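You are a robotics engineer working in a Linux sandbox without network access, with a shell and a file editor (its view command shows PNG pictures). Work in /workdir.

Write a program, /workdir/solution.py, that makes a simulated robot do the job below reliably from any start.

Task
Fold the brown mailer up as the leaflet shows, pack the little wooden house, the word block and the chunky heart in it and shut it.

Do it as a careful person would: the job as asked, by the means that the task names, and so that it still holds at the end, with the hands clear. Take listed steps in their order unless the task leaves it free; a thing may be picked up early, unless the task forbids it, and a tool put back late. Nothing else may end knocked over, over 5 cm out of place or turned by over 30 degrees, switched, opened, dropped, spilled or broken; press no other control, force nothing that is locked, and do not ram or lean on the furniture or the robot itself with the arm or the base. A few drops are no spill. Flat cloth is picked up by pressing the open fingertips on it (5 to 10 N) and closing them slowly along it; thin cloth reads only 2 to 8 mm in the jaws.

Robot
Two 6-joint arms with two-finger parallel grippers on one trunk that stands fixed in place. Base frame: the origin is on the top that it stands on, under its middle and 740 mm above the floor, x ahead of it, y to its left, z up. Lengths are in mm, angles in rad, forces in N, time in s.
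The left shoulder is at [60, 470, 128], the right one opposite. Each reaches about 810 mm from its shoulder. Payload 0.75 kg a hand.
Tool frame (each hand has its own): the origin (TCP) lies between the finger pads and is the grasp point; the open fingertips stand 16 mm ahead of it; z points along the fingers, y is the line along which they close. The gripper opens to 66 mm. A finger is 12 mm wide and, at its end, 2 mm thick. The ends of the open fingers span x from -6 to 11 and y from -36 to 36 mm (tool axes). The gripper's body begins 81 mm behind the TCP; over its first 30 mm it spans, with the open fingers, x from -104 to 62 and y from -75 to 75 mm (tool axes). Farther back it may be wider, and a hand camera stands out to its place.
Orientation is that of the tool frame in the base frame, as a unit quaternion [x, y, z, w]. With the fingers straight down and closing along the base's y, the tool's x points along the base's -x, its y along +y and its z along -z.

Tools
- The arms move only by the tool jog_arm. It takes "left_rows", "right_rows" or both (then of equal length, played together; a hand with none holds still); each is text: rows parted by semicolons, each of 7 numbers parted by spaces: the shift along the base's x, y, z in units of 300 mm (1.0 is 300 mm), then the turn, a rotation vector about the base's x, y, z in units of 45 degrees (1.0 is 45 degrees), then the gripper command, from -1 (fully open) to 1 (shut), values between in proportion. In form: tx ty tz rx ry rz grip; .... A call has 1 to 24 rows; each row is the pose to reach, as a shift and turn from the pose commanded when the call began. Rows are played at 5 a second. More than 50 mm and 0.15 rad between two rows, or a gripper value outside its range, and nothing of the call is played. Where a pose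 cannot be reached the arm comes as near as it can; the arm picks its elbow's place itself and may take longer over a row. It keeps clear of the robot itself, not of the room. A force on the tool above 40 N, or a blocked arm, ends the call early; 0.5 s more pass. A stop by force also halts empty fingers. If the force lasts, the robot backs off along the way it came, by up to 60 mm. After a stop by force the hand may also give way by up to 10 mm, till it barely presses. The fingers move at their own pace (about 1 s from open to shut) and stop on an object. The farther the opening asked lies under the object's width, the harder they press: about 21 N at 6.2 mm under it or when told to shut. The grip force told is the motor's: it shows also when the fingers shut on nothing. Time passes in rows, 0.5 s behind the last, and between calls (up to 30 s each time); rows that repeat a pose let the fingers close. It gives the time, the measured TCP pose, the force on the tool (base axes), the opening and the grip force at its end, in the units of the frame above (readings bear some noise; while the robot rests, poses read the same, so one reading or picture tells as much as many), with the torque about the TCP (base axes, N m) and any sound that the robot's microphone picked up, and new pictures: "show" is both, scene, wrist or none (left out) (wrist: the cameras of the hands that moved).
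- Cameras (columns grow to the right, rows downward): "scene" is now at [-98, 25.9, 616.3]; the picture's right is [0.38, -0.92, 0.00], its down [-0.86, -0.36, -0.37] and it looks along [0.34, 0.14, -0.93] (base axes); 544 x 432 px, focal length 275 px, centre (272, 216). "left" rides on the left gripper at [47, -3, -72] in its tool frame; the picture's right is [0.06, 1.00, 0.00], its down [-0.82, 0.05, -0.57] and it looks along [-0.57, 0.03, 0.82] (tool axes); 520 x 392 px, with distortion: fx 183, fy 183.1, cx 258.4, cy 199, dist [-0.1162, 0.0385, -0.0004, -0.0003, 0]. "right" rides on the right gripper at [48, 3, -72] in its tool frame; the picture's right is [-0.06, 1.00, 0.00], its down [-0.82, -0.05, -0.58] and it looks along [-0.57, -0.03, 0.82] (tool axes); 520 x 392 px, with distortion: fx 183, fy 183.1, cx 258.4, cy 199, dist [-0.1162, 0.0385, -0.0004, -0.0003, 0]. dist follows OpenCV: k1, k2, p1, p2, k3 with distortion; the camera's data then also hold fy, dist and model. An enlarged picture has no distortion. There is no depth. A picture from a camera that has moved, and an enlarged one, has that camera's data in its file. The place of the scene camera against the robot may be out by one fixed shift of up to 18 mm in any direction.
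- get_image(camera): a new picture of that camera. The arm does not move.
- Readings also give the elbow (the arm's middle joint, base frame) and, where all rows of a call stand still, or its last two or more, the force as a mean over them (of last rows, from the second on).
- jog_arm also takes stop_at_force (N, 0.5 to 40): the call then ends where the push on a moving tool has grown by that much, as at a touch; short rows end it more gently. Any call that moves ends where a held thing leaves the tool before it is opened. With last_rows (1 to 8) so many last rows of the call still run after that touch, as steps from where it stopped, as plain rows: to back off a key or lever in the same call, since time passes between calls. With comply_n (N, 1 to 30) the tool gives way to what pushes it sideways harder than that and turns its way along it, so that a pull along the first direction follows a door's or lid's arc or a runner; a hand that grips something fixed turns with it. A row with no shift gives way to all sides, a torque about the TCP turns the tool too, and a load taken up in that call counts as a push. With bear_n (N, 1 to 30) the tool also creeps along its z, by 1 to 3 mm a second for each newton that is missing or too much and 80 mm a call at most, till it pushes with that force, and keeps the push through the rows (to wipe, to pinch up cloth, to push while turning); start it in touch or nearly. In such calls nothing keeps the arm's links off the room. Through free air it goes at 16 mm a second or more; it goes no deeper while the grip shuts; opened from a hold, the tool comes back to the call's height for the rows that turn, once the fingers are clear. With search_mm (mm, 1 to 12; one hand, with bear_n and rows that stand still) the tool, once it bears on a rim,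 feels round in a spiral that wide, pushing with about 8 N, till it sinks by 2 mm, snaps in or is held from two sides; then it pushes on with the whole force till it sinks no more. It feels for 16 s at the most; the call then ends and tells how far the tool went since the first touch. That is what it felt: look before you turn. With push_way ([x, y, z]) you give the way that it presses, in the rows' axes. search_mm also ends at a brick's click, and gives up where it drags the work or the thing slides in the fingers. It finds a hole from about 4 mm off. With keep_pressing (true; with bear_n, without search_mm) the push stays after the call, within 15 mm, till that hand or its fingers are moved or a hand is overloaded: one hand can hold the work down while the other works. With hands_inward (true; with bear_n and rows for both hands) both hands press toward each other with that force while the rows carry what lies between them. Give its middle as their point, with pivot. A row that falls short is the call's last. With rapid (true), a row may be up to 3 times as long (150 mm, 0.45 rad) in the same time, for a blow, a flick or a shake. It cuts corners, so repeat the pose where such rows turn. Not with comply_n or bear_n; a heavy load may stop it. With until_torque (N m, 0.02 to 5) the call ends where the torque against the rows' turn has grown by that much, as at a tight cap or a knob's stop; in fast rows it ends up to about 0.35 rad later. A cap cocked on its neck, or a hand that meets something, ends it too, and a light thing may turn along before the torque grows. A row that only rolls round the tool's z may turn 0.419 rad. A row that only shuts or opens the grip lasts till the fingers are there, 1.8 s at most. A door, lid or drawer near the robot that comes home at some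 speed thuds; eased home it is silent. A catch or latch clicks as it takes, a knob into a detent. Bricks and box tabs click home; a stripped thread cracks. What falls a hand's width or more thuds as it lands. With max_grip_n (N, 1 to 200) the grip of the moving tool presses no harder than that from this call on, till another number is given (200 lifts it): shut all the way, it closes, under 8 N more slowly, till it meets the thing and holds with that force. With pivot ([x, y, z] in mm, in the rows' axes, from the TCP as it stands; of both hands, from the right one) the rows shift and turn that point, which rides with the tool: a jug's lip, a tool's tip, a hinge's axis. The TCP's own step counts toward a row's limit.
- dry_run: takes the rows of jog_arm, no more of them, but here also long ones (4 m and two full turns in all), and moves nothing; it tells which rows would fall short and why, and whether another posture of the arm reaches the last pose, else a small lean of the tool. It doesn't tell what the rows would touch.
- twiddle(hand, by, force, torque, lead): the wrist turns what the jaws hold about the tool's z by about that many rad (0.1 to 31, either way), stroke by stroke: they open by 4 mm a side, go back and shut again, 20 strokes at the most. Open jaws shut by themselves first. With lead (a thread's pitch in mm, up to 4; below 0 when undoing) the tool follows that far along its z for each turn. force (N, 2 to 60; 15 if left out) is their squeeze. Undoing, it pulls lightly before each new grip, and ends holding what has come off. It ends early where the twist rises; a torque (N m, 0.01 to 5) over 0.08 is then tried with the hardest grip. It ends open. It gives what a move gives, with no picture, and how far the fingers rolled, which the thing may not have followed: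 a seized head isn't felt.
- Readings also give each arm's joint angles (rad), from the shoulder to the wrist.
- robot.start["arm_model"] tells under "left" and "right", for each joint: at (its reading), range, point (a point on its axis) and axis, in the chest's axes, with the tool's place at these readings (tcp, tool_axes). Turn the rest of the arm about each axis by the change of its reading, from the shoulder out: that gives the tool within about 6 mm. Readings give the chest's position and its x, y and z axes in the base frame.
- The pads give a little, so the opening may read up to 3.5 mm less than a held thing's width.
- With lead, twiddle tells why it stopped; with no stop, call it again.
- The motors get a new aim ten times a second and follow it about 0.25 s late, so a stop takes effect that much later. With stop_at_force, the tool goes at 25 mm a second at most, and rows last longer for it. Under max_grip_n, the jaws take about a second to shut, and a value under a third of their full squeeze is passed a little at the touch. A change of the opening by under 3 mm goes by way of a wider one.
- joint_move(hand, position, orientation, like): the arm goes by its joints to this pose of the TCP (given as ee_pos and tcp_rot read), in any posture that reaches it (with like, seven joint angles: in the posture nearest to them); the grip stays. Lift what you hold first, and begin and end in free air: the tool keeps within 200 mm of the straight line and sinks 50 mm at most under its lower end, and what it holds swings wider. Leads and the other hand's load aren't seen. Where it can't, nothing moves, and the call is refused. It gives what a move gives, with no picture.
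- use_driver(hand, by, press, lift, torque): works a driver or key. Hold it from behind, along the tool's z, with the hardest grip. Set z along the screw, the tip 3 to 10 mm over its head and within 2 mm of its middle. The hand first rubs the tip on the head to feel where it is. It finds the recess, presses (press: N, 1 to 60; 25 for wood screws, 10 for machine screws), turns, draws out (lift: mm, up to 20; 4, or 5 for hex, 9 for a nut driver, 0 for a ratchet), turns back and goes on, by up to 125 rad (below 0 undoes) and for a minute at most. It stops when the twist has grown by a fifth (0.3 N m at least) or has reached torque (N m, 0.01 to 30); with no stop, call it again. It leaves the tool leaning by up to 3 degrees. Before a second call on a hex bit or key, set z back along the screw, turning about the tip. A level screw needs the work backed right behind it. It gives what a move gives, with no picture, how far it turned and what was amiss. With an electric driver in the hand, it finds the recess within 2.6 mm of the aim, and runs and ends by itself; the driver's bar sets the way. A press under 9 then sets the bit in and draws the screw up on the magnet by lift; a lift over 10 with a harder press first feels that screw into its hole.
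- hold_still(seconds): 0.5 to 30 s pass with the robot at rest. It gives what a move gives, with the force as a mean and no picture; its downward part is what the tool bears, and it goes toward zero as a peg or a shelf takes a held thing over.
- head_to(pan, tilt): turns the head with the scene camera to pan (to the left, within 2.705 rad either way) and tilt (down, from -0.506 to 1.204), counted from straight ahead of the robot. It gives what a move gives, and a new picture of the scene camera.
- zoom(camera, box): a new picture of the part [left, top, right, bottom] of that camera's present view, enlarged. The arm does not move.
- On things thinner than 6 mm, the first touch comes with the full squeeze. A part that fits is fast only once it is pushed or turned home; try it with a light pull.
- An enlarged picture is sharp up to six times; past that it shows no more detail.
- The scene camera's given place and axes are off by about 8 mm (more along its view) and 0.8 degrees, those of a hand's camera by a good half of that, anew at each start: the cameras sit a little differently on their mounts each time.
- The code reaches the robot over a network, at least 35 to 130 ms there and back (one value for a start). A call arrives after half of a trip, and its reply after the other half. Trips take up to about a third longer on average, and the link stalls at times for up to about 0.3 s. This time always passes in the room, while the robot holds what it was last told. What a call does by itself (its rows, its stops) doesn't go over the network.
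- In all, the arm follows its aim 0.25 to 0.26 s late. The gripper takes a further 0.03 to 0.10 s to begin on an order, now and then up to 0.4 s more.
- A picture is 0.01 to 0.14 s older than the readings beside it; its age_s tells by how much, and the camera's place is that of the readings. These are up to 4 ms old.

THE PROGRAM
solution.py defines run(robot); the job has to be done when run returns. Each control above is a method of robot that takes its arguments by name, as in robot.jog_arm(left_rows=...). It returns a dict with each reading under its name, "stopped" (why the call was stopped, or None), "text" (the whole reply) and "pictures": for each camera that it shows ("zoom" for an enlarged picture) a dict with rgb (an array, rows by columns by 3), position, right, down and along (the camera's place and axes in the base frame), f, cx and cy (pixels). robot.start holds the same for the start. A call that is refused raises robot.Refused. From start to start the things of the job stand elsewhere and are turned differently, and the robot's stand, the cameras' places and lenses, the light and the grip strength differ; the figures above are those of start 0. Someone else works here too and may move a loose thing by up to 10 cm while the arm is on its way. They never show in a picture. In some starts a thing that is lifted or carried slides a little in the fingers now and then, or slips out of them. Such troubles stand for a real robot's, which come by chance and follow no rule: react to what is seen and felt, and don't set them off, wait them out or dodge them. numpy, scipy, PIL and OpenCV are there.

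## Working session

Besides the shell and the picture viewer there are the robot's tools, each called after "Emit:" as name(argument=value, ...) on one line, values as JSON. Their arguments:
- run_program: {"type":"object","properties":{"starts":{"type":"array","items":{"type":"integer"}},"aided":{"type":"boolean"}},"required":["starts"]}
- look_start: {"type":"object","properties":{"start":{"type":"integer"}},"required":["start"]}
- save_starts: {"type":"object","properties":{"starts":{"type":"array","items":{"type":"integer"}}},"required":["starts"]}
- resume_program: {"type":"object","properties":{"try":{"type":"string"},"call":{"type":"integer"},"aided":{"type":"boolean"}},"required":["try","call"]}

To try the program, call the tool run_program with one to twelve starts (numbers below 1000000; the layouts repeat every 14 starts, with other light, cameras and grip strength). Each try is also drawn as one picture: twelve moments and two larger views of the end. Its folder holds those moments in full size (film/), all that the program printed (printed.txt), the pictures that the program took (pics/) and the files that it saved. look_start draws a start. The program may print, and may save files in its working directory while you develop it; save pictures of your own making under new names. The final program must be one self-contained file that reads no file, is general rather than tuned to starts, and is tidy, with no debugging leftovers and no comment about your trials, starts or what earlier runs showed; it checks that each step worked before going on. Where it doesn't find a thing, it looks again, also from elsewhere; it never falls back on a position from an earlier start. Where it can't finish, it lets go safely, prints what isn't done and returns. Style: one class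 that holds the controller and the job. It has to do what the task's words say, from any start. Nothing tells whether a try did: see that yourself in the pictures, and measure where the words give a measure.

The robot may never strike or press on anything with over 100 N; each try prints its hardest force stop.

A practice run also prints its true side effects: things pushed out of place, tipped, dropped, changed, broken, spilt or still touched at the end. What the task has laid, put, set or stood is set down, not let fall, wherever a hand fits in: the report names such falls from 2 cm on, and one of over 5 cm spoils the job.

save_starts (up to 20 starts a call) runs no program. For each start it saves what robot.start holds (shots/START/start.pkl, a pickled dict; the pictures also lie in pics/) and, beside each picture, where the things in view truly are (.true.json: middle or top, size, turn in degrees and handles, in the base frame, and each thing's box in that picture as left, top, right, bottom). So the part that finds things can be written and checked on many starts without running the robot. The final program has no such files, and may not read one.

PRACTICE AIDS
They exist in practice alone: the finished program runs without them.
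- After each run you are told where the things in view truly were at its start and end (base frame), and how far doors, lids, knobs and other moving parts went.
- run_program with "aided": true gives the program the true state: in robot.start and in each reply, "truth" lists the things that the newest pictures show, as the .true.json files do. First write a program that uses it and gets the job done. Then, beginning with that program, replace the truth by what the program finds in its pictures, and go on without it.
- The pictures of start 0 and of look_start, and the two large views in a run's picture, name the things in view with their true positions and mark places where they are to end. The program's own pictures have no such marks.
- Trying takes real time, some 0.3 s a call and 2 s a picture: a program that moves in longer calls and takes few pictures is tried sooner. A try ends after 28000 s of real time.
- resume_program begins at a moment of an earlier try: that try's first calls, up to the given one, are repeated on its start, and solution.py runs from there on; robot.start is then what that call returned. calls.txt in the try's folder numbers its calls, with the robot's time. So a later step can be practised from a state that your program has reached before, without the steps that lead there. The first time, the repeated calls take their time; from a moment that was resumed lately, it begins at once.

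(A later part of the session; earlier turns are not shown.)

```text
truly, at the end (base frame, mm): brown mailer middle [203.0, -16.0, 2.0], turned -89.0 degrees; little wooden house middle [218.0, 35.0, 11.0], turned 91.0 degrees; brown mailer inside top [207.0, -16.0, 3.0], turned -89.0 degrees; word block middle [218.0, -72.0, 11.0], turned 0.0 degrees; chunky heart middle [200.0, -16.0, 11.0], turned 0.0 degrees; order tray middle [82.0, 266.0, 8.0], turned 112.0 degrees; brown mailer right wall top middle [204.0, -104.0, 58.0], turned to 94.2 degrees (shut 90.0, open 0.0); brown mailer right outer wall middle [204.0, -107.0, 30.0], turned to 89.5 degrees (shut 90.0, open 0.0); brown mailer right back ear middle [233.0, -103.0, 28.0], turned to 89.5 degrees (shut 90.0, open 0.0); brown mailer right inner wall middle [204.0, -100.0, 30.0], turned to 85.1 degrees (shut 90.0, open 0.0); brown mailer right lid wing middle [205.0, -95.0, 35.0], turned to 91.0 degrees (shut 90.0, open 0.0); brown mailer left wall top middle [202.0, 72.0, 58.0], turned to 94.9 degrees (shut 90.0, open 0.0); brown mailer left back ear middle [231.0, 72.0, 28.0], turned to 89.5 degrees (shut 90.0, open 0.0); brown mailer left outer wall middle [202.0, 75.0, 30.0], turned to 89.5 degrees (shut 90.0, open 0.0); brown mailer left inner wall middle [202.0, 68.0, 30.0], turned to 84.4 degrees (shut 90.0, open 0.0); brown mailer left lid wing middle [203.0, 64.0, 36.0], turned to 88.9 degrees (shut 90.0, open 0.0)
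truly, parts that move: brown mailer left front ear turns from 90 (shut) to 0 (open) degrees: -0 at the start, -44.1 to 141.3 on the way, 89.4 at the end; brown mailer left inner wall turns from 90 (shut) to 0 (open) degrees: 0 at the start, 0 to 108.4 on the way, 84.4 at the end; brown mailer left wall top turns from 90 (shut) to 0 (open) degrees: 0 at the start, -0.1 to 99.2 on the way, 94.9 at the end; brown mailer left outer wall turns from 90 (shut) to 0 (open) degrees: -0 at the start, -0.2 to 90.5 on the way, 89.5 at the end; brown mailer front wall turns from 90 (shut) to 0 (open) degrees: 0 at the start, 0 to 150.8 on the way, 89 at the end; brown mailer right inner wall turns from 90 (shut) to 0 (open) degrees: 0 at the start, 0 to 105.9 on the way, 85.1 at the end; brown mailer right wall top turns from 90 (shut) to 0 (open) degrees: 0 at the start, 0 to 99.3 on the way, 94.2 at the end; brown mailer left back ear turns from 90 (shut) to 0 (open) degrees: 0 at the start, -32.2 to 149.1 on the way, 89.5 at the end
slide broke off: stopped in row 6 (left hand): the force on the tool passed its limit at 50 N (the readings are from after the stop) (hand on the other arm); the commanded pose is now the measured one
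pack broke off: the chunky heart does not sit between the fingers
The mailer is folded, packed and shut.

start 36: the program ran to its end; ended at 1611 s after 813 calls; force stops 1, the hardest at 40 N; side effects: none; picture: runs/061_start36/film.png
truly, at the start (base frame, mm): brown mailer middle [158.0, -74.0, 2.0], turned 67.0 degrees; little wooden house middle [119.0, 256.0, 13.0], turned 173.0 degrees; brown mailer inside top [154.0, -73.0, 3.0], turned 67.0 degrees; word block middle [39.0, 258.0, 13.0], turned 84.0 degrees; chunky heart middle [200.0, 254.0, 13.0], turned 97.0 degrees; brown mailer right front ear middle [274.0, -3.0, 2.0], turned to -0.0 degrees (shut 90.0, open 0.0); brown mailer right outer wall middle [204.0, 36.0, 2.0], turned to -0.0 degrees (shut 90.0, open 0.0); brown mailer right wall top middle [216.0, 65.0, 2.0], turned to 0.0 degrees (shut 90.0, open 0.0); brown mailer right inner wall middle [228.0, 94.0, 2.0], turned to 0.0 degrees (shut 90.0, open 0.0); brown mailer front wall middle [233.0, -105.0, 2.0], turned to 0.0 degrees (shut 90.0, open 0.0); brown mailer right back ear middle [127.0, 58.0, 2.0], turned to 0.0 degrees (shut 90.0, open 0.0); brown mailer back wall middle [83.0, -43.0, 2.0], turned to -0.0 degrees (shut 90.0, open 0.0); brown mailer left front ear middle [189.0, -207.0, 2.0], turned to -0.0 degrees (shut 90.0, open 0.0); brown mailer right lid wing middle [48.0, 80.0, 2.0], turned to 0.0 degrees (shut 90.0, open 0.0); brown mailer left outer wall middle [112.0, -185.0, 2.0], turned to -0.0 degrees (shut 90.0, open 0.0); brown mailer lid middle [10.0, -13.0, 2.0], turned to -0.0 degrees (shut 90.0, open 0.0)
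truly, at the end (base frame, mm): brown mailer middle [203.0, -14.0, 2.0], turned -93.0 degrees; little wooden house middle [219.0, 37.0, 11.0], turned 88.0 degrees; brown mailer inside top [207.0, -15.0, 3.0], turned -93.0 degrees; word block middle [211.0, -67.0, 11.0], turned -2.0 degrees; chunky heart middle [201.0, -14.0, 11.0], turned -5.0 degrees; order tray middle [115.0, 264.0, 8.0], turned 92.0 degrees; brown mailer right wall top middle [198.0, -102.0, 58.0], turned to 93.7 degrees (shut 90.0, open 0.0); brown mailer right back ear middle [227.0, -103.0, 28.0], turned to 89.5 degrees (shut 90.0, open 0.0); brown mailer right outer wall middle [198.0, -105.0, 30.0], turned to 89.5 degrees (shut 90.0, open 0.0); brown mailer right inner wall middle [199.0, -98.0, 30.0], turned to 85.6 degrees (shut 90.0, open 0.0); brown mailer right lid wing middle [200.0, -94.0, 35.0], turned to 89.3 degrees (shut 90.0, open 0.0); brown mailer left wall top middle [208.0, 73.0, 58.0], turned to 94.6 degrees (shut 90.0, open 0.0); brown mailer left outer wall middle [208.0, 77.0, 30.0], turned to 89.5 degrees (shut 90.0, open 0.0); brown mailer left inner wall middle [208.0, 69.0, 30.0], turned to 84.6 degrees (shut 90.0, open 0.0); brown mailer left lid wing middle [208.0, 65.0, 36.0], turned to 88.9 degrees (shut 90.0, open 0.0); brown mailer lid middle [204.0, -14.0, 56.0], turned to 91.2 degrees (shut 90.0, open 0.0)
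truly, parts that move: brown mailer right front ear turns from 90 (shut) to 0 (open) degrees: -0 at the start, -27.9 to 140.3 on the way, 89.4 at the end; brown mailer right outer wall turns from 90 (shut) to 0 (open) degrees: -0 at the start, -0 to 90.5 on the way, 89.5 at the end; brown mailer right wall top turns from 90 (shut) to 0 (open) degrees: 0 at the start, -0.1 to 99.3 on the way, 93.7 at the end; brown mailer right inner wall turns from 90 (shut) to 0 (open) degrees: 0 at the start, -0.1 to 109.3 on the way, 85.6 at the end; brown mailer front wall turns from 90 (shut) to 0 (open) degrees: 0 at the start, 0 to 146.5 on the way, 89 at the end; brown mailer right back ear turns from 90 (shut) to 0 (open) degrees: 0 at the start, -24.2 to 141.8 on the way, 89.5 at the end; brown mailer back wall turns from 90 (shut) to 0 (open) degrees: -0 at the start, -0.5 to 146.7 on the way, 91.3 at the end; brown mailer left front ear turns from 90 (shut) to 0 (open) degrees: -0 at the start, -27.9 to 139.6 on the way, 89.4 at the end
scoop_front broke off: stopped in row 3 (left hand): the force on the tool passed its limit at 40 N (the readings are from after the stop); the commanded pose is now the measured one
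The mailer is folded, packed and shut.

start 37: the program ran to its end; ended at 865 s after 387 calls; force stops 0; side effects: none; picture: runs/061_start37/film.png
truly, at the start (base frame, mm): brown mailer middle [185.0, -36.0, 2.0], turned 124.0 degrees; little wooden house middle [125.0, 251.0, 13.0], turned 166.0 degrees; brown mailer inside top [182.0, -39.0, 3.0], turned 124.0 degrees; word block middle [46.0, 263.0, 13.0], turned 77.0 degrees; chunky heart middle [205.0, 240.0, 13.0], turned 90.0 degrees; brown mailer front wall middle [252.0, 9.0, 2.0], turned to 0.0 degrees (shut 90.0, open 0.0); brown mailer left front ear middle [313.0, -83.0, 2.0], turned to -0.0 degrees (shut 90.0, open 0.0); brown mailer right front ear middle [190.0, 100.0, 2.0], turned to -0.0 degrees (shut 90.0, open 0.0); brown mailer left outer wall middle [252.0, -136.0, 2.0], turned to -0.0 degrees (shut 90.0, open 0.0); brown mailer left wall top middle [270.0, -162.0, 2.0], turned to 0.0 degrees (shut 90.0, open 0.0); brown mailer right outer wall middle [119.0, 63.0, 2.0], turned to -0.0 degrees (shut 90.0, open 0.0); brown mailer back wall middle [118.0, -82.0, 2.0], turned to -0.0 degrees (shut 90.0, open 0.0); brown mailer left inner wall middle [288.0, -188.0, 2.0], turned to 0.0 degrees (shut 90.0, open 0.0); brown mailer right wall top middle [101.0, 89.0, 2.0], turned to 0.0 degrees (shut 90.0, open 0.0); brown mailer left back ear middle [181.0, -172.0, 2.0], turned to 0.0 degrees (shut 90.0, open 0.0); brown mailer right inner wall middle [83.0, 115.0, 2.0], turned to 0.0 degrees (shut 90.0, open 0.0)
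truly, at the end (base frame, mm): brown mailer middle [117.0, 26.0, 54.0], turned -114.0 degrees; little wooden house middle [125.0, 251.0, 13.0], turned 166.0 degrees; brown mailer inside top [119.0, 25.0, 50.0], turned -114.0 degrees; word block middle [46.0, 263.0, 13.0], turned 77.0 degrees; chunky heart middle [205.0, 240.0, 13.0], turned 90.0 degrees; order tray middle [125.0, 251.0, 8.0], turned 82.0 degrees; brown mailer left wall top middle [211.0, 121.0, 58.0], turned to 54.5 degrees (shut 90.0, open 0.0); brown mailer left outer wall middle [181.0, 117.0, 56.0], turned to 51.8 degrees (shut 90.0, open 0.0); brown mailer left front ear middle [177.0, 98.0, 88.0], turned to 83.2 degrees (shut 90.0, open 0.0); brown mailer left inner wall middle [208.0, 92.0, 58.0], turned to 62.4 degrees (shut 90.0, open 0.0); brown mailer left back ear middle [181.0, 95.0, 24.0], turned to 86.1 degrees (shut 90.0, open 0.0); brown mailer right lid wing middle [180.0, -111.0, 2.0], turned to 0.9 degrees (shut 90.0, open 0.0); brown mailer right inner wall middle [47.0, -142.0, 54.0], turned to 1.1 degrees (shut 90.0, open 0.0); brown mailer left lid wing middle [260.0, 73.0, 2.0], turned to 1.2 degrees (shut 90.0, open 0.0); brown mailer right front ear middle [106.0, -65.0, 88.0], turned to 88.7 degrees (shut 90.0, open 0.0); brown mailer right wall top middle [58.0, -113.0, 54.0], turned to 1.1 degrees (shut 90.0, open 0.0)
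truly, parts that move: brown mailer front wall turns from 90 (shut) to 0 (open) degrees: 0 at the start, 0 to 148.1 on the way, 85.8 at the end; brown mailer left front ear turns from 90 (shut) to 0 (open) degrees: -0 at the start, -33.1 to 139.9 on the way, 83.2 at the end; brown mailer right front ear turns from 90 (shut) to 0 (open) degrees: -0 at the start, -33.1 to 150.8 on the way, 88.7 at the end; brown mailer left outer wall turns from 90 (shut) to 0 (open) degrees: -0 at the start, -0.1 to 90.5 on the way, 51.8 at the end; brown mailer left wall top turns from 90 (shut) to 0 (open) degrees: 0 at the start, 0 to 99.2 on the way, 54.5 at the end; brown mailer right outer wall turns from 90 (shut) to 0 (open) degrees: -0 at the start, -0 to 4.6 on the way, 0.6 at the end; brown mailer back wall turns from 90 (shut) to 0 (open) degrees: -0 at the start, -0 to 148.6 on the way, 85.7 at the end; brown mailer left inner wall turns from 90 (shut) to 0 (open) degrees: 0 at the start, 0 to 110.1 on the way, 62.4 at the end
Stopped, as the mailer could not be made out. Not done: fold the box, pack the things, shut the lid.

start 38: the program ran to its end; ended at 3086 s after 1119 calls; force stops 4, the hardest at 52 N; side effects: none; picture: runs/061_start38/film.png
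truly, at the start (base frame, mm): brown mailer middle [109.0, 121.0, 2.0], turned -86.0 degrees; little wooden house middle [258.0, -273.0, 13.0], turned 176.0 degrees; brown mailer inside top [113.0, 122.0, 3.0], turned -86.0 degrees; word block middle [178.0, -276.0, 13.0], turned 87.0 degrees; chunky heart middle [338.0, -269.0, 13.0], turned 100.0 degrees; brown mailer right lid wing middle [276.0, 32.0, 2.0], turned to 0.0 degrees (shut 90.0, open 0.0); brown mailer right back ear middle [196.0, 16.0, 2.0], turned to 0.0 degrees (shut 90.0, open 0.0); brown mailer lid middle [269.0, 132.0, 2.0], turned to -0.0 degrees (shut 90.0, open 0.0); brown mailer tuck flap middle [345.0, 137.0, 2.0], turned to -0.0 degrees (shut 90.0, open 0.0); mailer leaflet middle [497.0, 102.0, 133.0], turned -86.0 degrees; brown mailer back wall middle [190.0, 127.0, 2.0], turned to -0.0 degrees (shut 90.0, open 0.0); brown mailer right outer wall middle [117.0, 2.0, 2.0], turned to -0.0 degrees (shut 90.0, open 0.0); brown mailer right wall top middle [119.0, -30.0, 2.0], turned to 0.0 degrees (shut 90.0, open 0.0); brown mailer right inner wall middle [121.0, -61.0, 2.0], turned to 0.0 degrees (shut 90.0, open 0.0); brown mailer left lid wing middle [263.0, 232.0, 2.0], turned to 0.0 degrees (shut 90.0, open 0.0); brown mailer right front ear middle [37.0, 6.0, 2.0], turned to -0.0 degrees (shut 90.0, open 0.0)
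truly, at the end (base frame, mm): brown mailer middle [222.0, -44.0, 2.0], turned -44.0 degrees; little wooden house middle [266.0, -294.0, 13.0], turned 170.0 degrees; brown mailer inside top [224.0, -41.0, 3.0], turned -44.0 degrees; word block middle [186.0, -289.0, 13.0], turned 81.0 degrees; chunky heart middle [346.0, -297.0, 13.0], turned 95.0 degrees; order tray middle [266.0, -294.0, 8.0], turned 86.0 degrees; brown mailer right front ear middle [261.0, -162.0, 29.0], turned to -1.7 degrees (shut 90.0, open 0.0); brown mailer right inner wall middle [353.0, -171.0, 2.0], turned to 0.1 degrees (shut 90.0, open 0.0); brown mailer right wall top middle [330.0, -150.0, 2.0], turned to -0.0 degrees (shut 90.0, open 0.0); brown mailer left lid wing middle [206.0, 83.0, 106.0], turned to 1.5 degrees (shut 90.0, open 0.0); brown mailer right outer wall middle [307.0, -127.0, 2.0], turned to 0.1 degrees (shut 90.0, open 0.0); brown mailer right lid wing middle [326.0, -59.0, 110.0], turned to 73.6 degrees (shut 90.0, open 0.0); brown mailer right back ear middle [317.0, -81.0, 34.0], turned to 72.4 degrees (shut 90.0, open 0.0); brown mailer tuck flap middle [289.0, 25.0, 180.0], turned to 0.3 degrees (shut 90.0, open 0.0); brown mailer front wall middle [182.0, -85.0, 30.0], turned to 80.2 degrees (shut 90.0, open 0.0); brown mailer left back ear middle [187.0, 78.0, 27.0], turned to -6.3 degrees (shut 90.0, open 0.0)
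truly, parts that move: brown mailer right lid wing turns from 90 (shut) to 0 (open) degrees: 0 at the start, -0.9 to 155.1 on the way, 73.6 at the end; brown mailer right back ear turns from 90 (shut) to 0 (open) degrees: 0 at the start, -22.7 to 124.3 on the way, 72.4 at the end; brown mailer lid turns from 90 (shut) to 0 (open) degrees: -0 at the start, -0.4 to 19.7 on the way, 6 at the end; brown mailer tuck flap turns from 90 (shut) to 0 (open) degrees: -0 at the start, -0 to 13.8 on the way, 0.3 at the end; brown mailer back wall turns from 90 (shut) to 0 (open) degrees: -0 at the start, -0 to 146.1 on the way, 72.4 at the end; brown mailer right outer wall turns from 90 (shut) to 0 (open) degrees: -0 at the start, -2.2 to 3.7 on the way, 0.1 at the end; brown mailer right wall top turns from 90 (shut) to 0 (open) degrees: 0 at the start, -0.1 to 1 on the way, -0 at the end; brown mailer right inner wall turns from 90 (shut) to 0 (open) degrees: 0 at the start, -0.1 to 0.9 on the way, 0.1 at the end
scoop_front broke off: stopped in row 2 (right hand): the force on the tool passed its limit at 40 N (the readings are from after the stop); the commanded pose is now the measured one
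scoop_front broke off: a pose was out of reach
raise_back broke off: a pose was out of reach
bend_back broke off: stopped in row 9 (left hand): the force on the tool passed its limit at 52 N (the readings are from after the stop); the commanded pose is now the measured one
bend_back broke off: stopped in row 9 (left hand): the force on the tool passed its limit at 48 N (the readings are from after the stop); the commanded pose is now the measured one
bend_back broke off: stopped in row 21 (left hand): the force on the tool passed its limit at 47 N (the readings are from after the stop); the commanded pose is now the measured one
bend_back broke off: a pose was out of reach
fold_back_ear broke off: a pose was out of reach
Stopped, as fold_back_ear did not succeed. Not done: fold the box, pack the things, shut the lid.

start 39: the program ran to its end; ended at 1849 s after 932 calls; force stops 1, the hardest at 46 N; side effects: none; picture: runs/061_start39/film.png
truly, at the start (base frame, mm): brown mailer middle [200.0, -116.0, 2.0], turned 66.0 degrees; little wooden house middle [86.0, 214.0, 13.0], turned 12.0 degrees; brown mailer inside top [196.0, -115.0, 3.0], turned 66.0 degrees; word block middle [162.0, 239.0, 13.0], turned -77.0 degrees; chunky heart middle [9.0, 188.0, 13.0], turned -64.0 degrees; brown mailer right outer wall middle [249.0, -8.0, 2.0], turned to -0.0 degrees (shut 90.0, open 0.0); brown mailer right wall top middle [262.0, 21.0, 2.0], turned to 0.0 degrees (shut 90.0, open 0.0); brown mailer right front ear middle [318.0, -49.0, 2.0], turned to -0.0 degrees (shut 90.0, open 0.0); brown mailer right inner wall middle [275.0, 50.0, 2.0], turned to 0.0 degrees (shut 90.0, open 0.0); brown mailer right back ear middle [173.0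, 17.0, 2.0], turned to 0.0 degrees (shut 90.0, open 0.0); brown mailer front wall middle [273.0, -150.0, 2.0], turned to 0.0 degrees (shut 90.0, open 0.0); brown mailer back wall middle [126.0, -83.0, 2.0], turned to -0.0 degrees (shut 90.0, open 0.0); brown mailer right lid wing middle [95.0, 41.0, 2.0], turned to 0.0 degrees (shut 90.0, open 0.0); brown mailer lid middle [54.0, -50.0, 2.0], turned to -0.0 degrees (shut 90.0, open 0.0); brown mailer left front ear middle [227.0, -250.0, 2.0], turned to -0.0 degrees (shut 90.0, open 0.0); brown mailer left outer wall middle [150.0, -225.0, 2.0], turned to -0.0 degrees (shut 90.0, open 0.0)
truly, at the end (base frame, mm): brown mailer middle [200.0, -23.0, 2.0], turned -89.0 degrees; little wooden house middle [211.0, 31.0, 11.0], turned -91.0 degrees; brown mailer inside top [204.0, -23.0, 3.0], turned -89.0 degrees; word block middle [213.0, -73.0, 11.0], turned -179.0 degrees; chunky heart middle [197.0, -23.0, 11.0], turned 179.0 degrees; brown mailer right wall top middle [202.0, -110.0, 58.0], turned to 94.2 degrees (shut 90.0, open 0.0); brown mailer right back ear middle [231.0, -109.0, 28.0], turned to 89.5 degrees (shut 90.0, open 0.0); brown mailer right outer wall middle [202.0, -114.0, 30.0], turned to 89.5 degrees (shut 90.0, open 0.0); order tray middle [85.0, 214.0, 8.0], turned -72.0 degrees; brown mailer right inner wall middle [202.0, -106.0, 30.0], turned to 85.0 degrees (shut 90.0, open 0.0); brown mailer right lid wing middle [203.0, -102.0, 35.0], turned to 88.9 degrees (shut 90.0, open 0.0); brown mailer left wall top middle [198.0, 65.0, 58.0], turned to 92.9 degrees (shut 90.0, open 0.0); brown mailer left back ear middle [227.0, 66.0, 28.0], turned to 89.5 degrees (shut 90.0, open 0.0); brown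 mailer left outer wall middle [198.0, 68.0, 30.0], turned to 89.5 degrees (shut 90.0, open 0.0); brown mailer left inner wall middle [198.0, 61.0, 30.0], turned to 86.4 degrees (shut 90.0, open 0.0); brown mailer left lid wing middle [199.0, 57.0, 36.0], turned to 88.9 degrees (shut 90.0, open 0.0)
truly, parts that move: brown mailer right outer wall turns from 90 (shut) to 0 (open) degrees: -0 at the start, -0.7 to 90.4 on the way, 89.5 at the end; brown mailer right wall top turns from 90 (shut) to 0 (open) degrees: 0 at the start, 0 to 97.4 on the way, 94.2 at the end; brown mailer right front ear turns from 90 (shut) to 0 (open) degrees: -0 at the start, -29.4 to 148 on the way, 89.4 at the end; brown mailer right inner wall turns from 90 (shut) to 0 (open) degrees: 0 at the start, 0 to 106.5 on the way, 85 at the end; brown mailer right back ear turns from 90 (shut) to 0 (open) degrees: 0 at the start, -27.5 to 133.9 on the way, 89.5 at the end; brown mailer front wall turns from 90 (shut) to 0 (open) degrees: 0 at the start, 0 to 147.3 on the way, 89 at the end; brown mailer back wall turns from 90 (shut) to 0 (open) degrees: -0 at the start, -0.2 to 147.7 on the way, 91.3 at the end; brown mailer right lid wing turns from 90 (shut) to 0 (open) degrees: 0 at the start, 0 to 151.1 on the way, 88.9 at the end
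lock_side broke off: stopped in row 3 (left hand): the force on the tool passed its limit at 46 N (the readings are from after the stop); the commanded pose is now the measured one
pack broke off: the word block does not sit between the fingers
The mailer is folded, packed and shut.

start 40: the program ran to its end; ended at 1831 s after 929 calls; force stops 3, the hardest at 40 N; side effects: none; picture: runs/061_start40/film.png
truly, at the start (base frame, mm): brown mailer middle [171.0, -74.0, 2.0], turned 107.0 degrees; little wooden house middle [74.0, 235.0, 13.0], turned -173.0 degrees; brown mailer inside top [167.0, -75.0, 3.0], turned 107.0 degrees; word block middle [-4.0, 217.0, 13.0], turned 98.0 degrees; chunky heart middle [153.0, 253.0, 13.0], turned 111.0 degrees; brown mailer left inner wall middle [224.0, -249.0, 2.0], turned to 0.0 degrees (shut 90.0, open 0.0); brown mailer left wall top middle [215.0, -219.0, 2.0], turned to 0.0 degrees (shut 90.0, open 0.0); brown mailer left front ear middle [279.0, -157.0, 2.0], turned to -0.0 degrees (shut 90.0, open 0.0); brown mailer left outer wall middle [206.0, -189.0, 2.0], turned to -0.0 degrees (shut 90.0, open 0.0); brown mailer left back ear middle [127.0, -203.0, 2.0], turned to 0.0 degrees (shut 90.0, open 0.0); order tray middle [74.0, 235.0, 8.0], turned 103.0 degrees
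truly, at the end (base frame, mm): brown mailer middle [198.0, -62.0, 2.0], turned -88.0 degrees; little wooden house middle [218.0, 6.0, 11.0], turned 89.0 degrees; brown mailer inside top [202.0, -62.0, 3.0], turned -88.0 degrees; word block middle [216.0, -75.0, 11.0], turned -1.0 degrees; chunky heart middle [220.0, -36.0, 11.0], turned -2.0 degrees; brown mailer right wall top middle [201.0, -150.0, 58.0], turned to 94.8 degrees (shut 90.0, open 0.0); brown mailer right back ear middle [230.0, -149.0, 28.0], turned to 89.5 degrees (shut 90.0, open 0.0); brown mailer right outer wall middle [201.0, -153.0, 30.0], turned to 89.5 degrees (shut 90.0, open 0.0); brown mailer right lid wing middle [201.0, -142.0, 35.0], turned to 88.9 degrees (shut 90.0, open 0.0); brown mailer right inner wall middle [201.0, -146.0, 30.0], turned to 84.5 degrees (shut 90.0, open 0.0); order tray middle [74.0, 236.0, 8.0], turned 103.0 degrees; brown mailer left inner wall middle [195.0, 82.0, 45.0], turned to 66.0 degrees (shut 90.0, open 0.0); brown mailer lid middle [199.0, -62.0, 56.0], turned to 91.2 degrees (shut 90.0, open 0.0); brown mailer left wall top middle [194.0, 87.0, 16.0], turned to 26.1 degrees (shut 90.0, open 0.0); brown mailer back wall middle [250.0, -61.0, 30.0], turned to 91.4 degrees (shut 90.0, open 0.0); brown mailer tuck flap middle [149.0, -64.0, 29.0], turned to 88.3 degrees (shut 90.0, open 0.0)
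truly, parts that move: brown mailer left inner wall turns from 90 (shut) to 0 (open) degrees: 0 at the start, -0.1 to 125.7 on the way, 66 at the end; brown mailer left wall top turns from 90 (shut) to 0 (open) degrees: 0 at the start, 0 to 99.4 on the way, 26.1 at the end; brown mailer left front ear turns from 90 (shut) to 0 (open) degrees: -0 at the start, -38.8 to 144.7 on the way, 74.9 at the end; brown mailer left outer wall turns from 90 (shut) to 0 (open) degrees: -0 at the start, -0.2 to 90.5 on the way, 12 at the end; brown mailer left back ear turns from 90 (shut) to 0 (open) degrees: 0 at the start, -29.5 to 148.3 on the way, 81.9 at the end; brown mailer left lid wing turns from 90 (shut) to 0 (open) degrees: 0 at the start, 0 to 155.8 on the way, 76.4 at the end; brown mailer front wall turns from 90 (shut) to 0 (open) degrees: -0 at the start, -0 to 149.5 on the way, 89 at the end; brown mailer back wall turns from 90 (shut) to 0 (open) degrees: -0 at the start, -0.7 to 148.7 on the way, 91.4 at the end
scoop_front broke off: a pose was out of reach
pack broke off: the little wooden house does not sit between the fingers
slide broke off: stopped in row 2 (left hand): the force on the tool passed its limit at 40 N (the readings are from after the stop) (hand on the other arm); the commanded pose is now the measured one
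slide broke off: stopped in row 2 (left hand): the force on the tool passed its limit at 40 N (the readings are from after the stop) (hand on the other arm); the commanded pose is now the measured one
tuck_in broke off: stopped in row 1 (right hand): the force on the tool passed its limit at 40 N (the readings are from after the stop); the commanded pose is now the measured one
The mailer is folded, packed and shut.

start 41: the program ran to its end; ended at 1507 s after 741 calls; force stops 0; side effects: none; picture: runs/061_start41/film.png
truly, at the start (base frame, mm): brown mailer middle [145.0, -62.0, 2.0], turned 108.0 degrees; little wooden house middle [99.0, 255.0, 13.0], turned 143.0 degrees; brown mailer inside top [141.0, -63.0, 3.0], turned 108.0 degrees; word block middle [30.0, 297.0, 13.0], turned 54.0 degrees; chunky heart middle [168.0, 213.0, 13.0], turned 67.0 degrees; brown mailer front wall middle [222.0, -36.0, 2.0], turned to 0.0 degrees (shut 90.0, open 0.0); brown mailer right front ear middle [186.0, 68.0, 2.0], turned to -0.0 degrees (shut 90.0, open 0.0); brown mailer left front ear middle [255.0, -141.0, 2.0], turned to -0.0 degrees (shut 90.0, open 0.0); brown mailer right outer wall middle [107.0, 52.0, 2.0], turned to 0.0 degrees (shut 90.0, open 0.0); brown mailer right wall top middle [97.0, 82.0, 2.0], turned to 0.0 degrees (shut 90.0, open 0.0); brown mailer left outer wall middle [183.0, -175.0, 2.0], turned to -0.0 degrees (shut 90.0, open 0.0); brown mailer right inner wall middle [88.0, 112.0, 2.0], turned to 0.0 degrees (shut 90.0, open 0.0); brown mailer left wall top middle [193.0, -205.0, 2.0], turned to 0.0 degrees (shut 90.0, open 0.0); brown mailer back wall middle [68.0, -87.0, 2.0], turned to -0.0 degrees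 (shut 90.0, open 0.0); brown mailer right back ear middle [35.0, 18.0, 2.0], turned to 0.0 degrees (shut 90.0, open 0.0); brown mailer left inner wall middle [202.0, -235.0, 2.0], turned to 0.0 degrees (shut 90.0, open 0.0)
truly, at the end (base frame, mm): brown mailer middle [202.0, -16.0, 2.0], turned -95.0 degrees; little wooden house middle [221.0, 33.0, 11.0], turned 83.0 degrees; brown mailer inside top [206.0, -16.0, 3.0], turned -95.0 degrees; word block middle [210.0, -70.0, 11.0], turned -8.0 degrees; chunky heart middle [201.0, -16.0, 11.0], turned -5.0 degrees; order tray middle [99.0, 255.0, 8.0], turned 59.0 degrees; brown mailer right wall top middle [194.0, -103.0, 58.0], turned to 93.8 degrees (shut 90.0, open 0.0); brown mailer right back ear middle [223.0, -106.0, 28.0], turned to 89.5 degrees (shut 90.0, open 0.0); brown mailer right outer wall middle [194.0, -107.0, 30.0], turned to 89.5 degrees (shut 90.0, open 0.0); brown mailer right inner wall middle [195.0, -99.0, 30.0], turned to 85.4 degrees (shut 90.0, open 0.0); brown mailer right lid wing middle [196.0, -94.0, 35.0], turned to 92.2 degrees (shut 90.0, open 0.0); brown mailer right front ear middle [165.0, -100.0, 29.0], turned to 89.4 degrees (shut 90.0, open 0.0); brown mailer left wall top middle [210.0, 71.0, 58.0], turned to 94.9 degrees (shut 90.0, open 0.0); brown mailer left outer wall middle [211.0, 75.0, 30.0], turned to 89.5 degrees (shut 90.0, open 0.0); brown mailer left inner wall middle [210.0, 68.0, 30.0], turned to 84.3 degrees (shut 90.0, open 0.0); brown mailer left lid wing middle [210.0, 64.0, 36.0], turned to 88.9 degrees (shut 90.0, open 0.0)
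truly, parts that move: brown mailer front wall turns from 90 (shut) to 0 (open) degrees: 0 at the start, 0 to 147.2 on the way, 89 at the end; brown mailer right front ear turns from 90 (shut) to 0 (open) degrees: -0 at the start, -29.3 to 147.4 on the way, 89.4 at the end; brown mailer left front ear turns from 90 (shut) to 0 (open) degrees: -0 at the start, -29.3 to 140.1 on the way, 89.4 at the end; brown mailer right outer wall turns from 90 (shut) to 0 (open) degrees: 0 at the start, 0 to 90.5 on the way, 89.5 at the end; brown mailer right wall top turns from 90 (shut) to 0 (open) degrees: 0 at the start, -0.2 to 98.8 on the way, 93.8 at the end; brown mailer left outer wall turns from 90 (shut) to 0 (open) degrees: -0 at the start, -0.1 to 90.5 on the way, 89.5 at the end; brown mailer right inner wall turns from 90 (shut) to 0 (open) degrees: 0 at the start, -0.1 to 110.1 on the way, 85.4 at the end; brown mailer left wall top turns from 90 (shut) to 0 (open) degrees: 0 at the start, -0.1 to 99.1 on the way, 94.9 at the end
raise_back broke off: a pose was out of reach
The mailer is folded, packed and shut.
```

```bash
cd /workdir && cat src/p2.py src/p2b.py
```

```text
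    # The mailer's shape

    def frames(self, angles=None, place=None):
        """The poses that carry each panel from the flat blank to where it is."""
        angles = {**self.angles, **(angles or {})}
        frames = {None: self.place if place is None else place}
        for name, panel in PANELS.items():
            frames[name] = frames[panel['parent']] @ turn(panel['axis'], math.radians(angles[name]), panel['crease'])
        del frames[None]
        return frames

    def folded(self, panels, flat, angles=None, place=None):
        """Where points of the flat blank are, given with the numbers of their panels."""
        frames = np.array(list(self.frames(angles, place).values()))[panels]
        return np.einsum('nij,nj->ni', frames[:, :3, :3], flat) + frames[:, :3, 3]

    def on_panel(self, name, angle, reach, along=0, off=0):
        """A point on a panel's outer face, or off it, when the panel stands at this angle."""
        panel = PANELS[name]
        point = panel['crease'] + panel['out'] * reach + np.abs(panel['axis']) * along - UP * (CARD / 2 + off)
        return apply(self.frames({name: angle})[name], point)

    def at(self, *point):
        return apply(self.place, point)

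    def way(self, *direction):
        return self.place[:3, :3] @ direction

    @staticmethod
    def apart(place, other):
        """How far the floor's corners move from one place to another."""
        corners = np.insert(PANELS['floor']['outline'], 2, 0, 1)
        return np.linalg.norm(apply(place, corners) - apply(other, corners), axis=1).max()

    def locked(self, side):
        return self.angles['outer', side] > 78 and self.angles['top', side] + self.angles['inner', side] > 160

    # Pictures

    def corrected(self, shot, mount=None, offset=None):
        """A picture's camera, freed of the errors of its mount and of the joints."""
        name, picture, q = shot
        mount = self.mount[name] if mount is None else mount
        if name == 'scene':
            head = np.vstack([np.column_stack([q[k] for k in ('right', 'down', 'along', 'position')]), [0, 0, 0, 1]])
            return carried(picture, head @ rigid(mount[:3], mount[3:]) @ np.linalg.inv(head))
        read = self.forward(name, q)[0]
        true = self.forward(name, q + (self.offset[name] if offset is None else offset))[0]
        lens = rigid((47, 0, -88))
        return carried(picture, true @ lens @ rigid(mount[:3], mount[3:]) @ np.linalg.inv(read @ lens))

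    def hand_shot(self, hand):
        self.reply = self.robot.hold_still(seconds=0.5)
        return hand, self.robot.get_image(camera=hand)['pictures'][hand], self.joints(hand)

    def overview(self, hand, point):
        """A picture of a point on the table, from a hand high above it."""
        side = HANDS[hand]
        poses = [tool(vec(*point[:2], 250) + (x, side * y, 0), vec(-x, -side * y, -400), vec(side, 0, 0))
                 for x in (0, 70) for y in (0, 100)]
        self.busy.append(hand)
        self.swing_to(hand, min((self.posture(hand, [pose]) for pose in poses), key=lambda choice: max(choice[0], 0.8))[1])
        shot = self.hand_shot(hand)
        self.park(hand)
        return shot

    def face(self, point):
        pan = math.atan2(point[1], point[0] + 110)
        tilt = min(1.2, math.atan2(620 - point[2], math.hypot(point[0] + 95, point[1])))
        self.reply = self.robot.head_to(pan=pan, tilt=tilt)
        self.view = self.reply['pictures']['scene']
        return 'scene', self.view, self.view

    def scene_shot(self, point, reach):
        """An enlarged picture of what lies within reach of a point."""
        camera = self.corrected(('scene', self.view, self.view))
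        size = vec(*self.view['rgb'].shape[1::-1])
        half = size / size[1] * min(size[1] / 2, camera['f'] * reach / ((point - camera['position']) @ camera['along']))
        middle = np.clip(project(camera, point), half, size - half)
        box = np.r_[middle - half, middle + half].round().astype(int).tolist()
        return 'scene', self.robot.zoom(camera='scene', box=box)['pictures']['zoom'], self.view

    @staticmethod
    def from_above(camera, middle, reach, grain, height=0):
        """The picture laid on a level plane: rows run along x, columns along y."""
        steps = np.arange(-reach, reach + 1e-6, grain)
        x, y = np.meshgrid(middle[0] + steps, middle[1] + steps, indexing='ij')
        points = np.stack([x, y, np.full_like(x, height)], -1)
        uv = project(camera, points).astype(np.float32) - 0.5
        return cv2.remap(camera['rgb'], uv[..., 0], uv[..., 1], cv2.INTER_LINEAR).astype(np.float32), points

    def find_blank(self, camera):
        """Searches the table for the brown shape of the flat blank. Tells how well it matches."""
        grain, reach = 4, 280
        rgb, points = self.from_above(camera, (150, 0), 600, grain)
        lit = rgb.sum(2) > 120
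        warmth = np.log((rgb[..., 0] + 5) / (rgb[..., 2] + 5))
        table = np.percentile(warmth[lit & (np.abs(points[..., 0] - 120) < 150)], 40)
        brown = (np.clip((warmth - table - 0.12) / 0.15, 0, 1) * lit).astype(np.float32)
        best = (-1, None)
        for yaw in np.radians(np.arange(0, 360, 3)):
            shape = np.zeros((2 * reach // grain + 1,) * 2, np.uint8)
            for panel in PANELS.values():
                corners = (panel['outline'] @ rigid(rotvec=UP * yaw)[:2, :2].T + reach) / grain
                cv2.fillPoly(shape, [corners[:, ::-1].round().astype(np.int32)], 1)
            inner, outer = (change(shape, np.ones((13, 13), np.uint8)).astype(np.float32) for change in (cv2.erode, cv2.dilate))
            pattern = (shape - 0.7 * inner) / (shape - 0.7 * inner).sum() - (outer - shape) / (outer - shape).sum()
            _, score, _, (column, row) = cv2.minMaxLoc(cv2.matchTemplate(brown, pattern, cv2.TM_CCORR))
            if score > best[0]:
                best = (score, rigid(points[row + reach // grain, column + reach // grain], UP * yaw))
        self.place = best[1]
        return best[0]

    # Calibration on the flat blank

    def match_blank(self, camera):
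        """Finds the flat blank's rim in a picture: points on the blank, their pixels and the rim's normals there."""
        flat, outward = EDGE_POINT[~EDGE_JOINED], EDGE_NORMAL[~EDGE_JOINED]
        points, outward = apply(self.place, flat), outward @ self.place[:3, :3].T
        rgb = camera['rgb'].astype(float)
        warmth, size = rgb[..., 0] - rgb[..., 2], vec(*rgb.shape[1::-1])
        box = np.ones((7, 7), np.uint8)
        dark = cv2.dilate(cv2.morphologyEx((rgb.sum(2) < 170).astype(np.uint8), cv2.MORPH_OPEN, box), box)

        def nudged(x):
            return carried(camera, rigid(x[:3]) @ turn(x[3:], 1 / 200, camera['position']))

        x = np.zeros(6)
        for span in (24, 24, 16, 10, 6, 4, 3, 3):
            now = nudged(x)
            uv = project(now, points)
            normal = unit((project(now, points + np.cross(UP, outward)) - uv)[:, ::-1] * (1, -1) + 1e-9)
            normal *= np.sign(((project(now, points + outward) - uv) * normal).sum(1))[:, None]
            steps = np.arange(-span, span + 0.1, 0.5)
            lines = np.moveaxis(uv[:, None] + normal[:, None] * steps[:, None] - 0.5, -1, 0)[::-1]
            values = map_coordinates(gaussian_filter(warmth, max(0.5, span / 14)), lines, order=1, mode='nearest')
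            fall = (values[:, :-2] - values[:, 2:]) * (1 - map_coordinates(dark, lines[..., 1:-1], order=0, mode='nearest'))
            where, height = peak(fall, steps[1:-1], span)
            seen = ((unit(points - now['position']) @ now['along'] > 0.45) & (height > (2.5 if span > 8 else 5))
                    & (np.abs(uv - size / 2) < size / 2 - 5).all(1))
            if seen.sum() < 40:
                return None
            pixels, normal = (uv + normal * where[:, None])[seen], normal[seen]
            fit = least_squares(lambda x: np.r_[((project(nudged(x), points[seen]) - pixels) * normal).sum(1), x * 0.02],
                                x, loss='cauchy', f_scale=max(0.4, span / 7))
            x = fit.x
        good = np.abs(fit.fun[:-6]) < 0.8
        return (flat[seen][good], pixels[good], normal[good]) if good.sum() > 60 and good.mean() > 0.6 else None

    def adjust(self, matches):
        """Fits the blank's place, the cameras' mounts and the joints' offsets to the matched rims. Tells the error left."""
        spread = np.r_[50, 50, 0.2, np.tile(np.repeat([6, 0.012], 3), 3), np.full(12, 0.025)]
        place = self.place

        def unpack(x):
            x = x * spread
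            return (shifted(place, (x[0], x[1], 0), UP * x[2]), dict(zip(self.mount, x[3:21].reshape(3, 6))),
                    dict(zip(HANDS, x[21:].reshape(2, 6))))

        def errors(x):
            blank, mount, offset = unpack(x)
            return np.concatenate([
                ((project(self.corrected(shot, mount[shot[0]], offset.get(shot[0])), apply(blank, flat)) - pixels) * normal).sum(1)
                * min(1, 500 / shot[1]['f']) for shot, (flat, pixels, normal) in matches] + [x * 2])

        fit = least_squares(errors, np.zeros(len(spread)), loss='soft_l1')
        self.place, self.mount, self.offset = unpack(fit.x)
        return np.sqrt(np.mean(fit.fun ** 2))

    def calibration_poses(self, hand):
        side = HANDS[hand]
        middle = vec(np.clip(self.place[0, 3], 190, 250), np.clip(self.place[1, 3], -60, 60), 0)
        for point, along, housing in (((20, 110, 110), (0, -0.1), (0, -1)), ((60, 30, 80), (-0.6, 0), (-1, -0.3)),
                                      ((90, 70, 70), (0, 0), (-1, 0)), ((0, -20, 90), (-0.3, 0.3), (1, -0.2)),
                                      ((-10, 130, 70), (0.4, -0.5), (1, -0.5)), ((0, 170, 70), (-0.3, -0.4), (-0.2, -1)),
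                                      ((40, -40, 80), (0, -0.5), (-1, 0)), ((10, 40, 150), (0.1, 0.2), (0.3, -1))):
            flip = vec(1, side, 1)
            along = vec(*along, -1) * flip
            yield tool(middle + point * flip, along, np.cross(vec(*housing, 0) * flip, along))

    def sight_blank(self):
        for point in ((150, 0, 0), (150, 300, 0), (150, -300, 0), (450, 0, 0)):
            if self.find_blank(self.corrected(self.face(point))) > 0.3:
                return self.place
        raise Failed('the flat mailer was not found')

    def calibrate(self):
        """Looks at the flat blank from many sides. It must lie still for that, or all is done again."""
        for hand in sorted(HANDS, key=lambda h: abs(self.pose(h)[1, 3])):
            self.park(hand)
        for _ in range(4):
            before = self.sight_blank()
            shots = [self.scene_shot(self.at(0, 50, 0), 250)]
            for hand in HANDS:
                for pose in self.calibration_poses(hand):
                    strain, q = self.posture(hand, [pose])
                    if strain < 1:
                        self.swing_to(hand, q)
                        shots.append(self.hand_shot(hand))
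                self.park(hand)
            if self.apart(before, self.sight_blank()) > 15:
                continue
            matches = [(shot, match) for shot in shots if (match := self.match_blank(self.corrected(shot)))]
            counts = collections.Counter(shot[0] for shot, _ in matches)
            if counts['scene'] and min(counts[hand] for hand in HANDS) > 2 and self.adjust(matches) < 1:
                return
        raise Failed('the cameras could not be calibrated')

    # Following the mailer as it is folded

    @staticmethod
    def edge_maps(camera):
        """Per pixel: is it not a hand's, how much it looks like cut card, and the slopes of light and of hue."""
        rgb = np.log(camera['rgb'] + np.float32(8))
        light, warmth, box = rgb.mean(2), rgb[..., 0] - rgb[..., 2], np.ones((7, 7), np.uint8)
        hand = ((light < np.percentile(light, 70) - 0.65) & (warmth < np.percentile(warmth, 90) - 0.35)).astype(np.uint8)
        clear = 1 - cv2.dilate(cv2.morphologyEx(hand, cv2.MORPH_OPEN, box), box)
        clear[[0, -1]] = clear[:, [0, -1]] = 0
        flutes = gaussian_filter(np.clip((cv2.morphologyEx(light, cv2.MORPH_CLOSE, box) - light - 0.2) / 0.6, 0, 1), 1.2)
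        slopes = [gaussian_filter(c, 1, order=order) for c in (light, 1.5 * warmth) for order in ((0, 1), (1, 0))]
        return np.dstack([clear, flutes, *slopes]).astype(np.float32)

    def edges_seen(self, camera, angles, place, without=()):
        """The edges in view: their panels, points on the blank, pixels, normals there, weights, and which show flutes."""
        back = np.linalg.inv(list(self.frames(angles, place).values()))
        eye = back[:, :3, :3] @ camera['position'] + back[:, :3, 3]
        sight = unit(eye[EDGE_PANEL] - EDGE_POINT)
        cut = ~EDGE_JOINED & ((sight * EDGE_NORMAL).sum(1) > 0.3)
        flat = EDGE_POINT - np.outer(np.where(cut, 1, 1 - np.sign(sight[:, 2])), UP * CARD / 2)
        points, ahead = (self.folded(EDGE_PANEL, p, angles, place) for p in (flat, flat + np.cross(UP, EDGE_NORMAL)))
        bend = np.array([abs({**self.angles, **angles}[name]) for name in PANELS])
        seen = ~EDGE_JOINED | (bend[EDGE_PANEL] > 30) & EDGE_CREASE
        for i, (name, panel) in enumerate(PANELS.items()):
            if name in without:
                seen &= EDGE_PANEL != i
                continue
            local = apply(back[i], points)
            share = (CARD / 2 - local[:, 2]) / (eye[i, 2] - local[:, 2])
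            behind = np.flatnonzero((share > 0.004) & (share < 1) & (EDGE_PANEL != i))
            crossing = local[behind, :2] + share[behind, None] * (eye[i, :2] - local[behind, :2])
            seen[behind] &= outside(panel['figure'], crossing) > 1.2
        uv = project(camera, points[seen])
        tangent = project(camera, ahead[seen]) - uv
        weight = np.linalg.norm(tangent, axis=1) * np.where(EDGE_JOINED[seen], 0.4, 1)
        return EDGE_PANEL[seen], flat[seen], uv, unit(tangent[:, ::-1] * (1, -1) + 1e-9), weight, cut[seen]

    @staticmethod
    def edge_strength(maps, uv, normal, cut, steps):
        """How clear the edges are at steps across them (1: clear), and whether the picture shows these places."""
        lines = (uv[:, None] + normal[:, None] * steps[:, None] - 0.5).astype(np.float32)
        values = [cv2.remap(part, lines[..., 0], lines[..., 1], cv2.INTER_LINEAR) for part in (maps[..., :2], maps[..., 2:])]
        across = (values[1].reshape(*lines.shape[:2], 2, 2) * normal[:, None, None]).sum(-1)
        step = np.linalg.norm(across, axis=-1) / 0.06
        return np.where(cut[:, None], values[0][..., 1] / 0.22, step), values[0][..., 0].min(1) > 0.9

    def evidence(self, camera, maps, angles, without=()):
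        """The length of the edges that the picture bears out, less a share for those that it does not."""
        _, _, uv, normal, weight, cut = self.edges_seen(camera, angles, self.place, without)
        strength, shown = self.edge_strength(maps, uv, normal, cut, vec(-1.3, 0, 1.3))
        cells = np.c_[np.round(uv / 3), np.round(np.abs(normal[:, 0]) * 1.5)] @ (4096, 4, 1)
        _, cell, crowd = np.unique(cells, return_inverse=True, return_counts=True)
        return (shown * weight * (np.minimum(strength.max(1), 1) / crowd[cell] ** 0.5 - 0.35)).sum()

    def refine(self, camera, maps, spans):
        """Fits the mailer's place and angles to the edges nearby. Tells the share of them that was found."""
        names = list(PANELS)[1:]
        for span in spans:
            panel, flat, uv, normal, weight, cut = self.edges_seen(camera, {}, self.place)
            steps = np.arange(-span - 0.5, span + 0.6, 0.5)
            strength, shown = self.edge_strength(maps, uv, normal, cut, steps)
            where, height = peak(strength, steps, span)
            found = shown & (height > 0.4) & (np.abs(where) < span)
            pixels, trust = uv + normal * where[:, None], np.sqrt(weight * np.clip(height, 0, 1)) * found

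            def state(x):
                return {name: self.angles[name] + a for name, a in zip(names, x[3:])}, self.place @ rigid((*x[:2], 0), UP * x[2] / 100)

            def errors(x):
                points = self.folded(panel, flat, *state(x))
                return np.r_[((project(camera, points) - pixels) * normal).sum(1) * trust, x[:3] * 0.1, x[3:] * 0.6]

            fit = least_squares(errors, np.zeros(3 + len(names)), loss='cauchy', f_scale=span / 4, max_nfev=6)
            angles, self.place = state(fit.x)
            self.angles.update(angles)
            self.lay_flat()
        return (weight * (found & (np.abs(where) < 1.2))).sum() / max((weight * shown).sum(), 200)

    def lay_flat(self):
        """No panel goes through the table."""
        for name, panel in list(PANELS.items())[1:]:
            while apply(self.frames()[name], np.insert(panel['outline'], 2, 0, 1))[:, 2].min() < -0.5 and self.angles[name] < 0:
                self.angles[name] = min(0, self.angles[name] + 1)

    def scan_crease(self, camera, maps, name, low, high):
        now = self.angles[name]
        choices = np.arange(low, high + 0.1, 1 if name in (BACK_WALL, 'lid') else 2.5)
        scores = [self.evidence(camera, maps, {name: a}) - abs(a - now) * 0.03 for a in choices]
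        self.angles[name] = float(choices[np.argmax(scores)])

    def scan_flap(self, camera, maps, side):
        """Finds first the outer wall of a side flap and then how far the rest is rolled."""
        names, outers = list(flap(side, 0, 0)), np.arange(0, 91, 1.5)
        scores = np.array([self.evidence(camera, maps, flap(side, a, 0), names[1:]) for a in outers])
        peaks = sorted(np.flatnonzero(scores == maximum_filter(scores, 5)), key=lambda i: -scores[i])[:2]
        shapes = [flap(side, a, roll) for a in {*outers[peaks], 90} for roll in range(0, 181, 4)]
        self.angles.update(max(shapes, key=lambda shape: self.evidence(camera, maps, shape)))

    def scan_place(self, camera, maps, reach, swing, without):
        """Searches the table nearby for the mailer in the shape that it is thought to have."""
        grain = max(2, reach / 25)
        size = 2 * int(grain * 0.7) + 1
        slopes = maps[..., 2:].reshape(*maps.shape[:2], 2, 2)
        ways = [vec(math.cos(a), math.sin(a)) for a in np.arange(8) * np.pi / 8]
        layers = [np.linalg.norm(slopes @ way, axis=-1) / 0.08 for way in ways] + [maps[..., 1] / 0.22]
        layers = np.array([(np.minimum(cv2.dilate(layer, np.ones((size, size))), 1) - 0.3) * (maps[..., 0] > 0.9) for layer in layers])
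        panel, flat, _, _, weight, cut = (part[::2] for part in self.edges_seen(camera, {}, self.place, without))
        shifts = np.array([(x, y, 0) for x in np.arange(-reach, reach + 1, grain) for y in np.arange(-reach, reach + 1, grain)])
        best = []
        for yaw in np.arange(-swing, swing + 1e-6, grain / 170):
            place = self.place @ rigid(rotvec=UP * yaw)
            points = self.folded(panel, flat, place=place)
            tangent = np.diff(project(camera, points), axis=0, append=0)
            layer = np.where(cut, 8, np.round(np.arctan2(-tangent[:, 0], tangent[:, 1]) * 8 / np.pi).astype(int) % 8)
            uv = np.clip(project(camera, points + shifts[:, None]), 0, vec(*maps.shape[1::-1]) - 1).astype(int)
            scores = layers[layer, uv[..., 1], uv[..., 0]] @ weight
            best.append((scores.max(), shifted(place, shifts[scores.argmax()])))
        self.place = max(best, key=lambda choice: choice[0])[1]

    def track(self, camera, ranges, reach, swing, unsure):
        """Finds the mailer's place by the panels that are known, and then the angles of the creases."""
        maps = self.edge_maps(camera)
        self.scan_place(camera, maps, reach, swing, unsure)
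        for side in SIDES:
            if ('outer', side) in ranges:
                self.scan_flap(camera, maps, side)
        for _ in range(2):
            for name in list(PANELS)[1:]:
                if name in ranges and name not in {**flap(1, 0, 0), **flap(-1, 0, 0)}:
                    self.scan_crease(camera, maps, name, *ranges[name])
            share = self.refine(camera, maps, (4, 2.5, 2))
        return share, self.evidence(camera, maps, {})

    def look(self, changed=None, before=None):
        """Follows the mailer in a new picture, and searches for it if it is not where it was.

        The creases that have changed may have any angle up to the one given, and so may the ears
        that are not yet covered. A step may also have left the mailer as it was before.
        """
        guesses = [(self.place, self.angles), before or (self.place, self.angles)]
        fixed = {name for side in SIDES if self.locked(side) for name in (*flap(side, 0, 0), ('ear', side, FRONT), ('ear', side, BACK))}
        free = {name: (-8, highest) for name, highest in (changed or {}).items()}
        unsure = set(free)
        if all(map(self.locked, SIDES)):
            free.update({FRONT_WALL: (80, 93), BACK_WALL: (80, 94)})
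        for name, panel in PANELS.items():
            if panel['parent'] in unsure:
                unsure.add(name)
            if name[0] == 'ear' and self.angles[panel['parent']] > 30 and self.angles['outer', name[1]] < 35:
                free[name] = (-80, 115)
        camera = self.corrected(self.scene_shot(self.at(0, 25, 50), 195))
        best = (0, -np.inf, *guesses[0])
        for guess, play, reach, swing, without in ((0, 8, 12, 0.07, ()), (1, 25, 35, 0.3, ()), (0, 25, 60, 0.4, unsure),
                                                   (0, 25, 140, 0.8, ()), (1, 25, 140, 0.8, ()), (1, 25, 140, 0.8, unsure)):
            self.place, self.angles = guesses[guess][0], dict(guesses[guess][1])
            ranges = {name: (max(-5, angle - play), angle + play) for name, angle in self.angles.items()
                      if angle > 10 and name not in fixed and (play > 10 or name in (BACK_WALL, 'lid'))}
            if reach > 100:
                camera = self.corrected(self.scene_shot(self.at(0, 25, 50), 310))
                self.scan_place(camera, self.edge_maps(camera), reach, swing, without)
                camera, reach, swing = self.corrected(self.scene_shot(self.at(0, 25, 50), 195)), 12, 0.07
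            found = self.track(camera, {**ranges, **free}, reach, swing, without)
            best = max(best, (*found, self.place, self.angles), key=lambda choice: choice[1])
            if best[0] > (0.8 if play < 10 else 0.7):
                break
        share, _, self.place, self.angles = best
        if share < 0.5:
            raise Failed('the mailer could not be made out')
        return share
```

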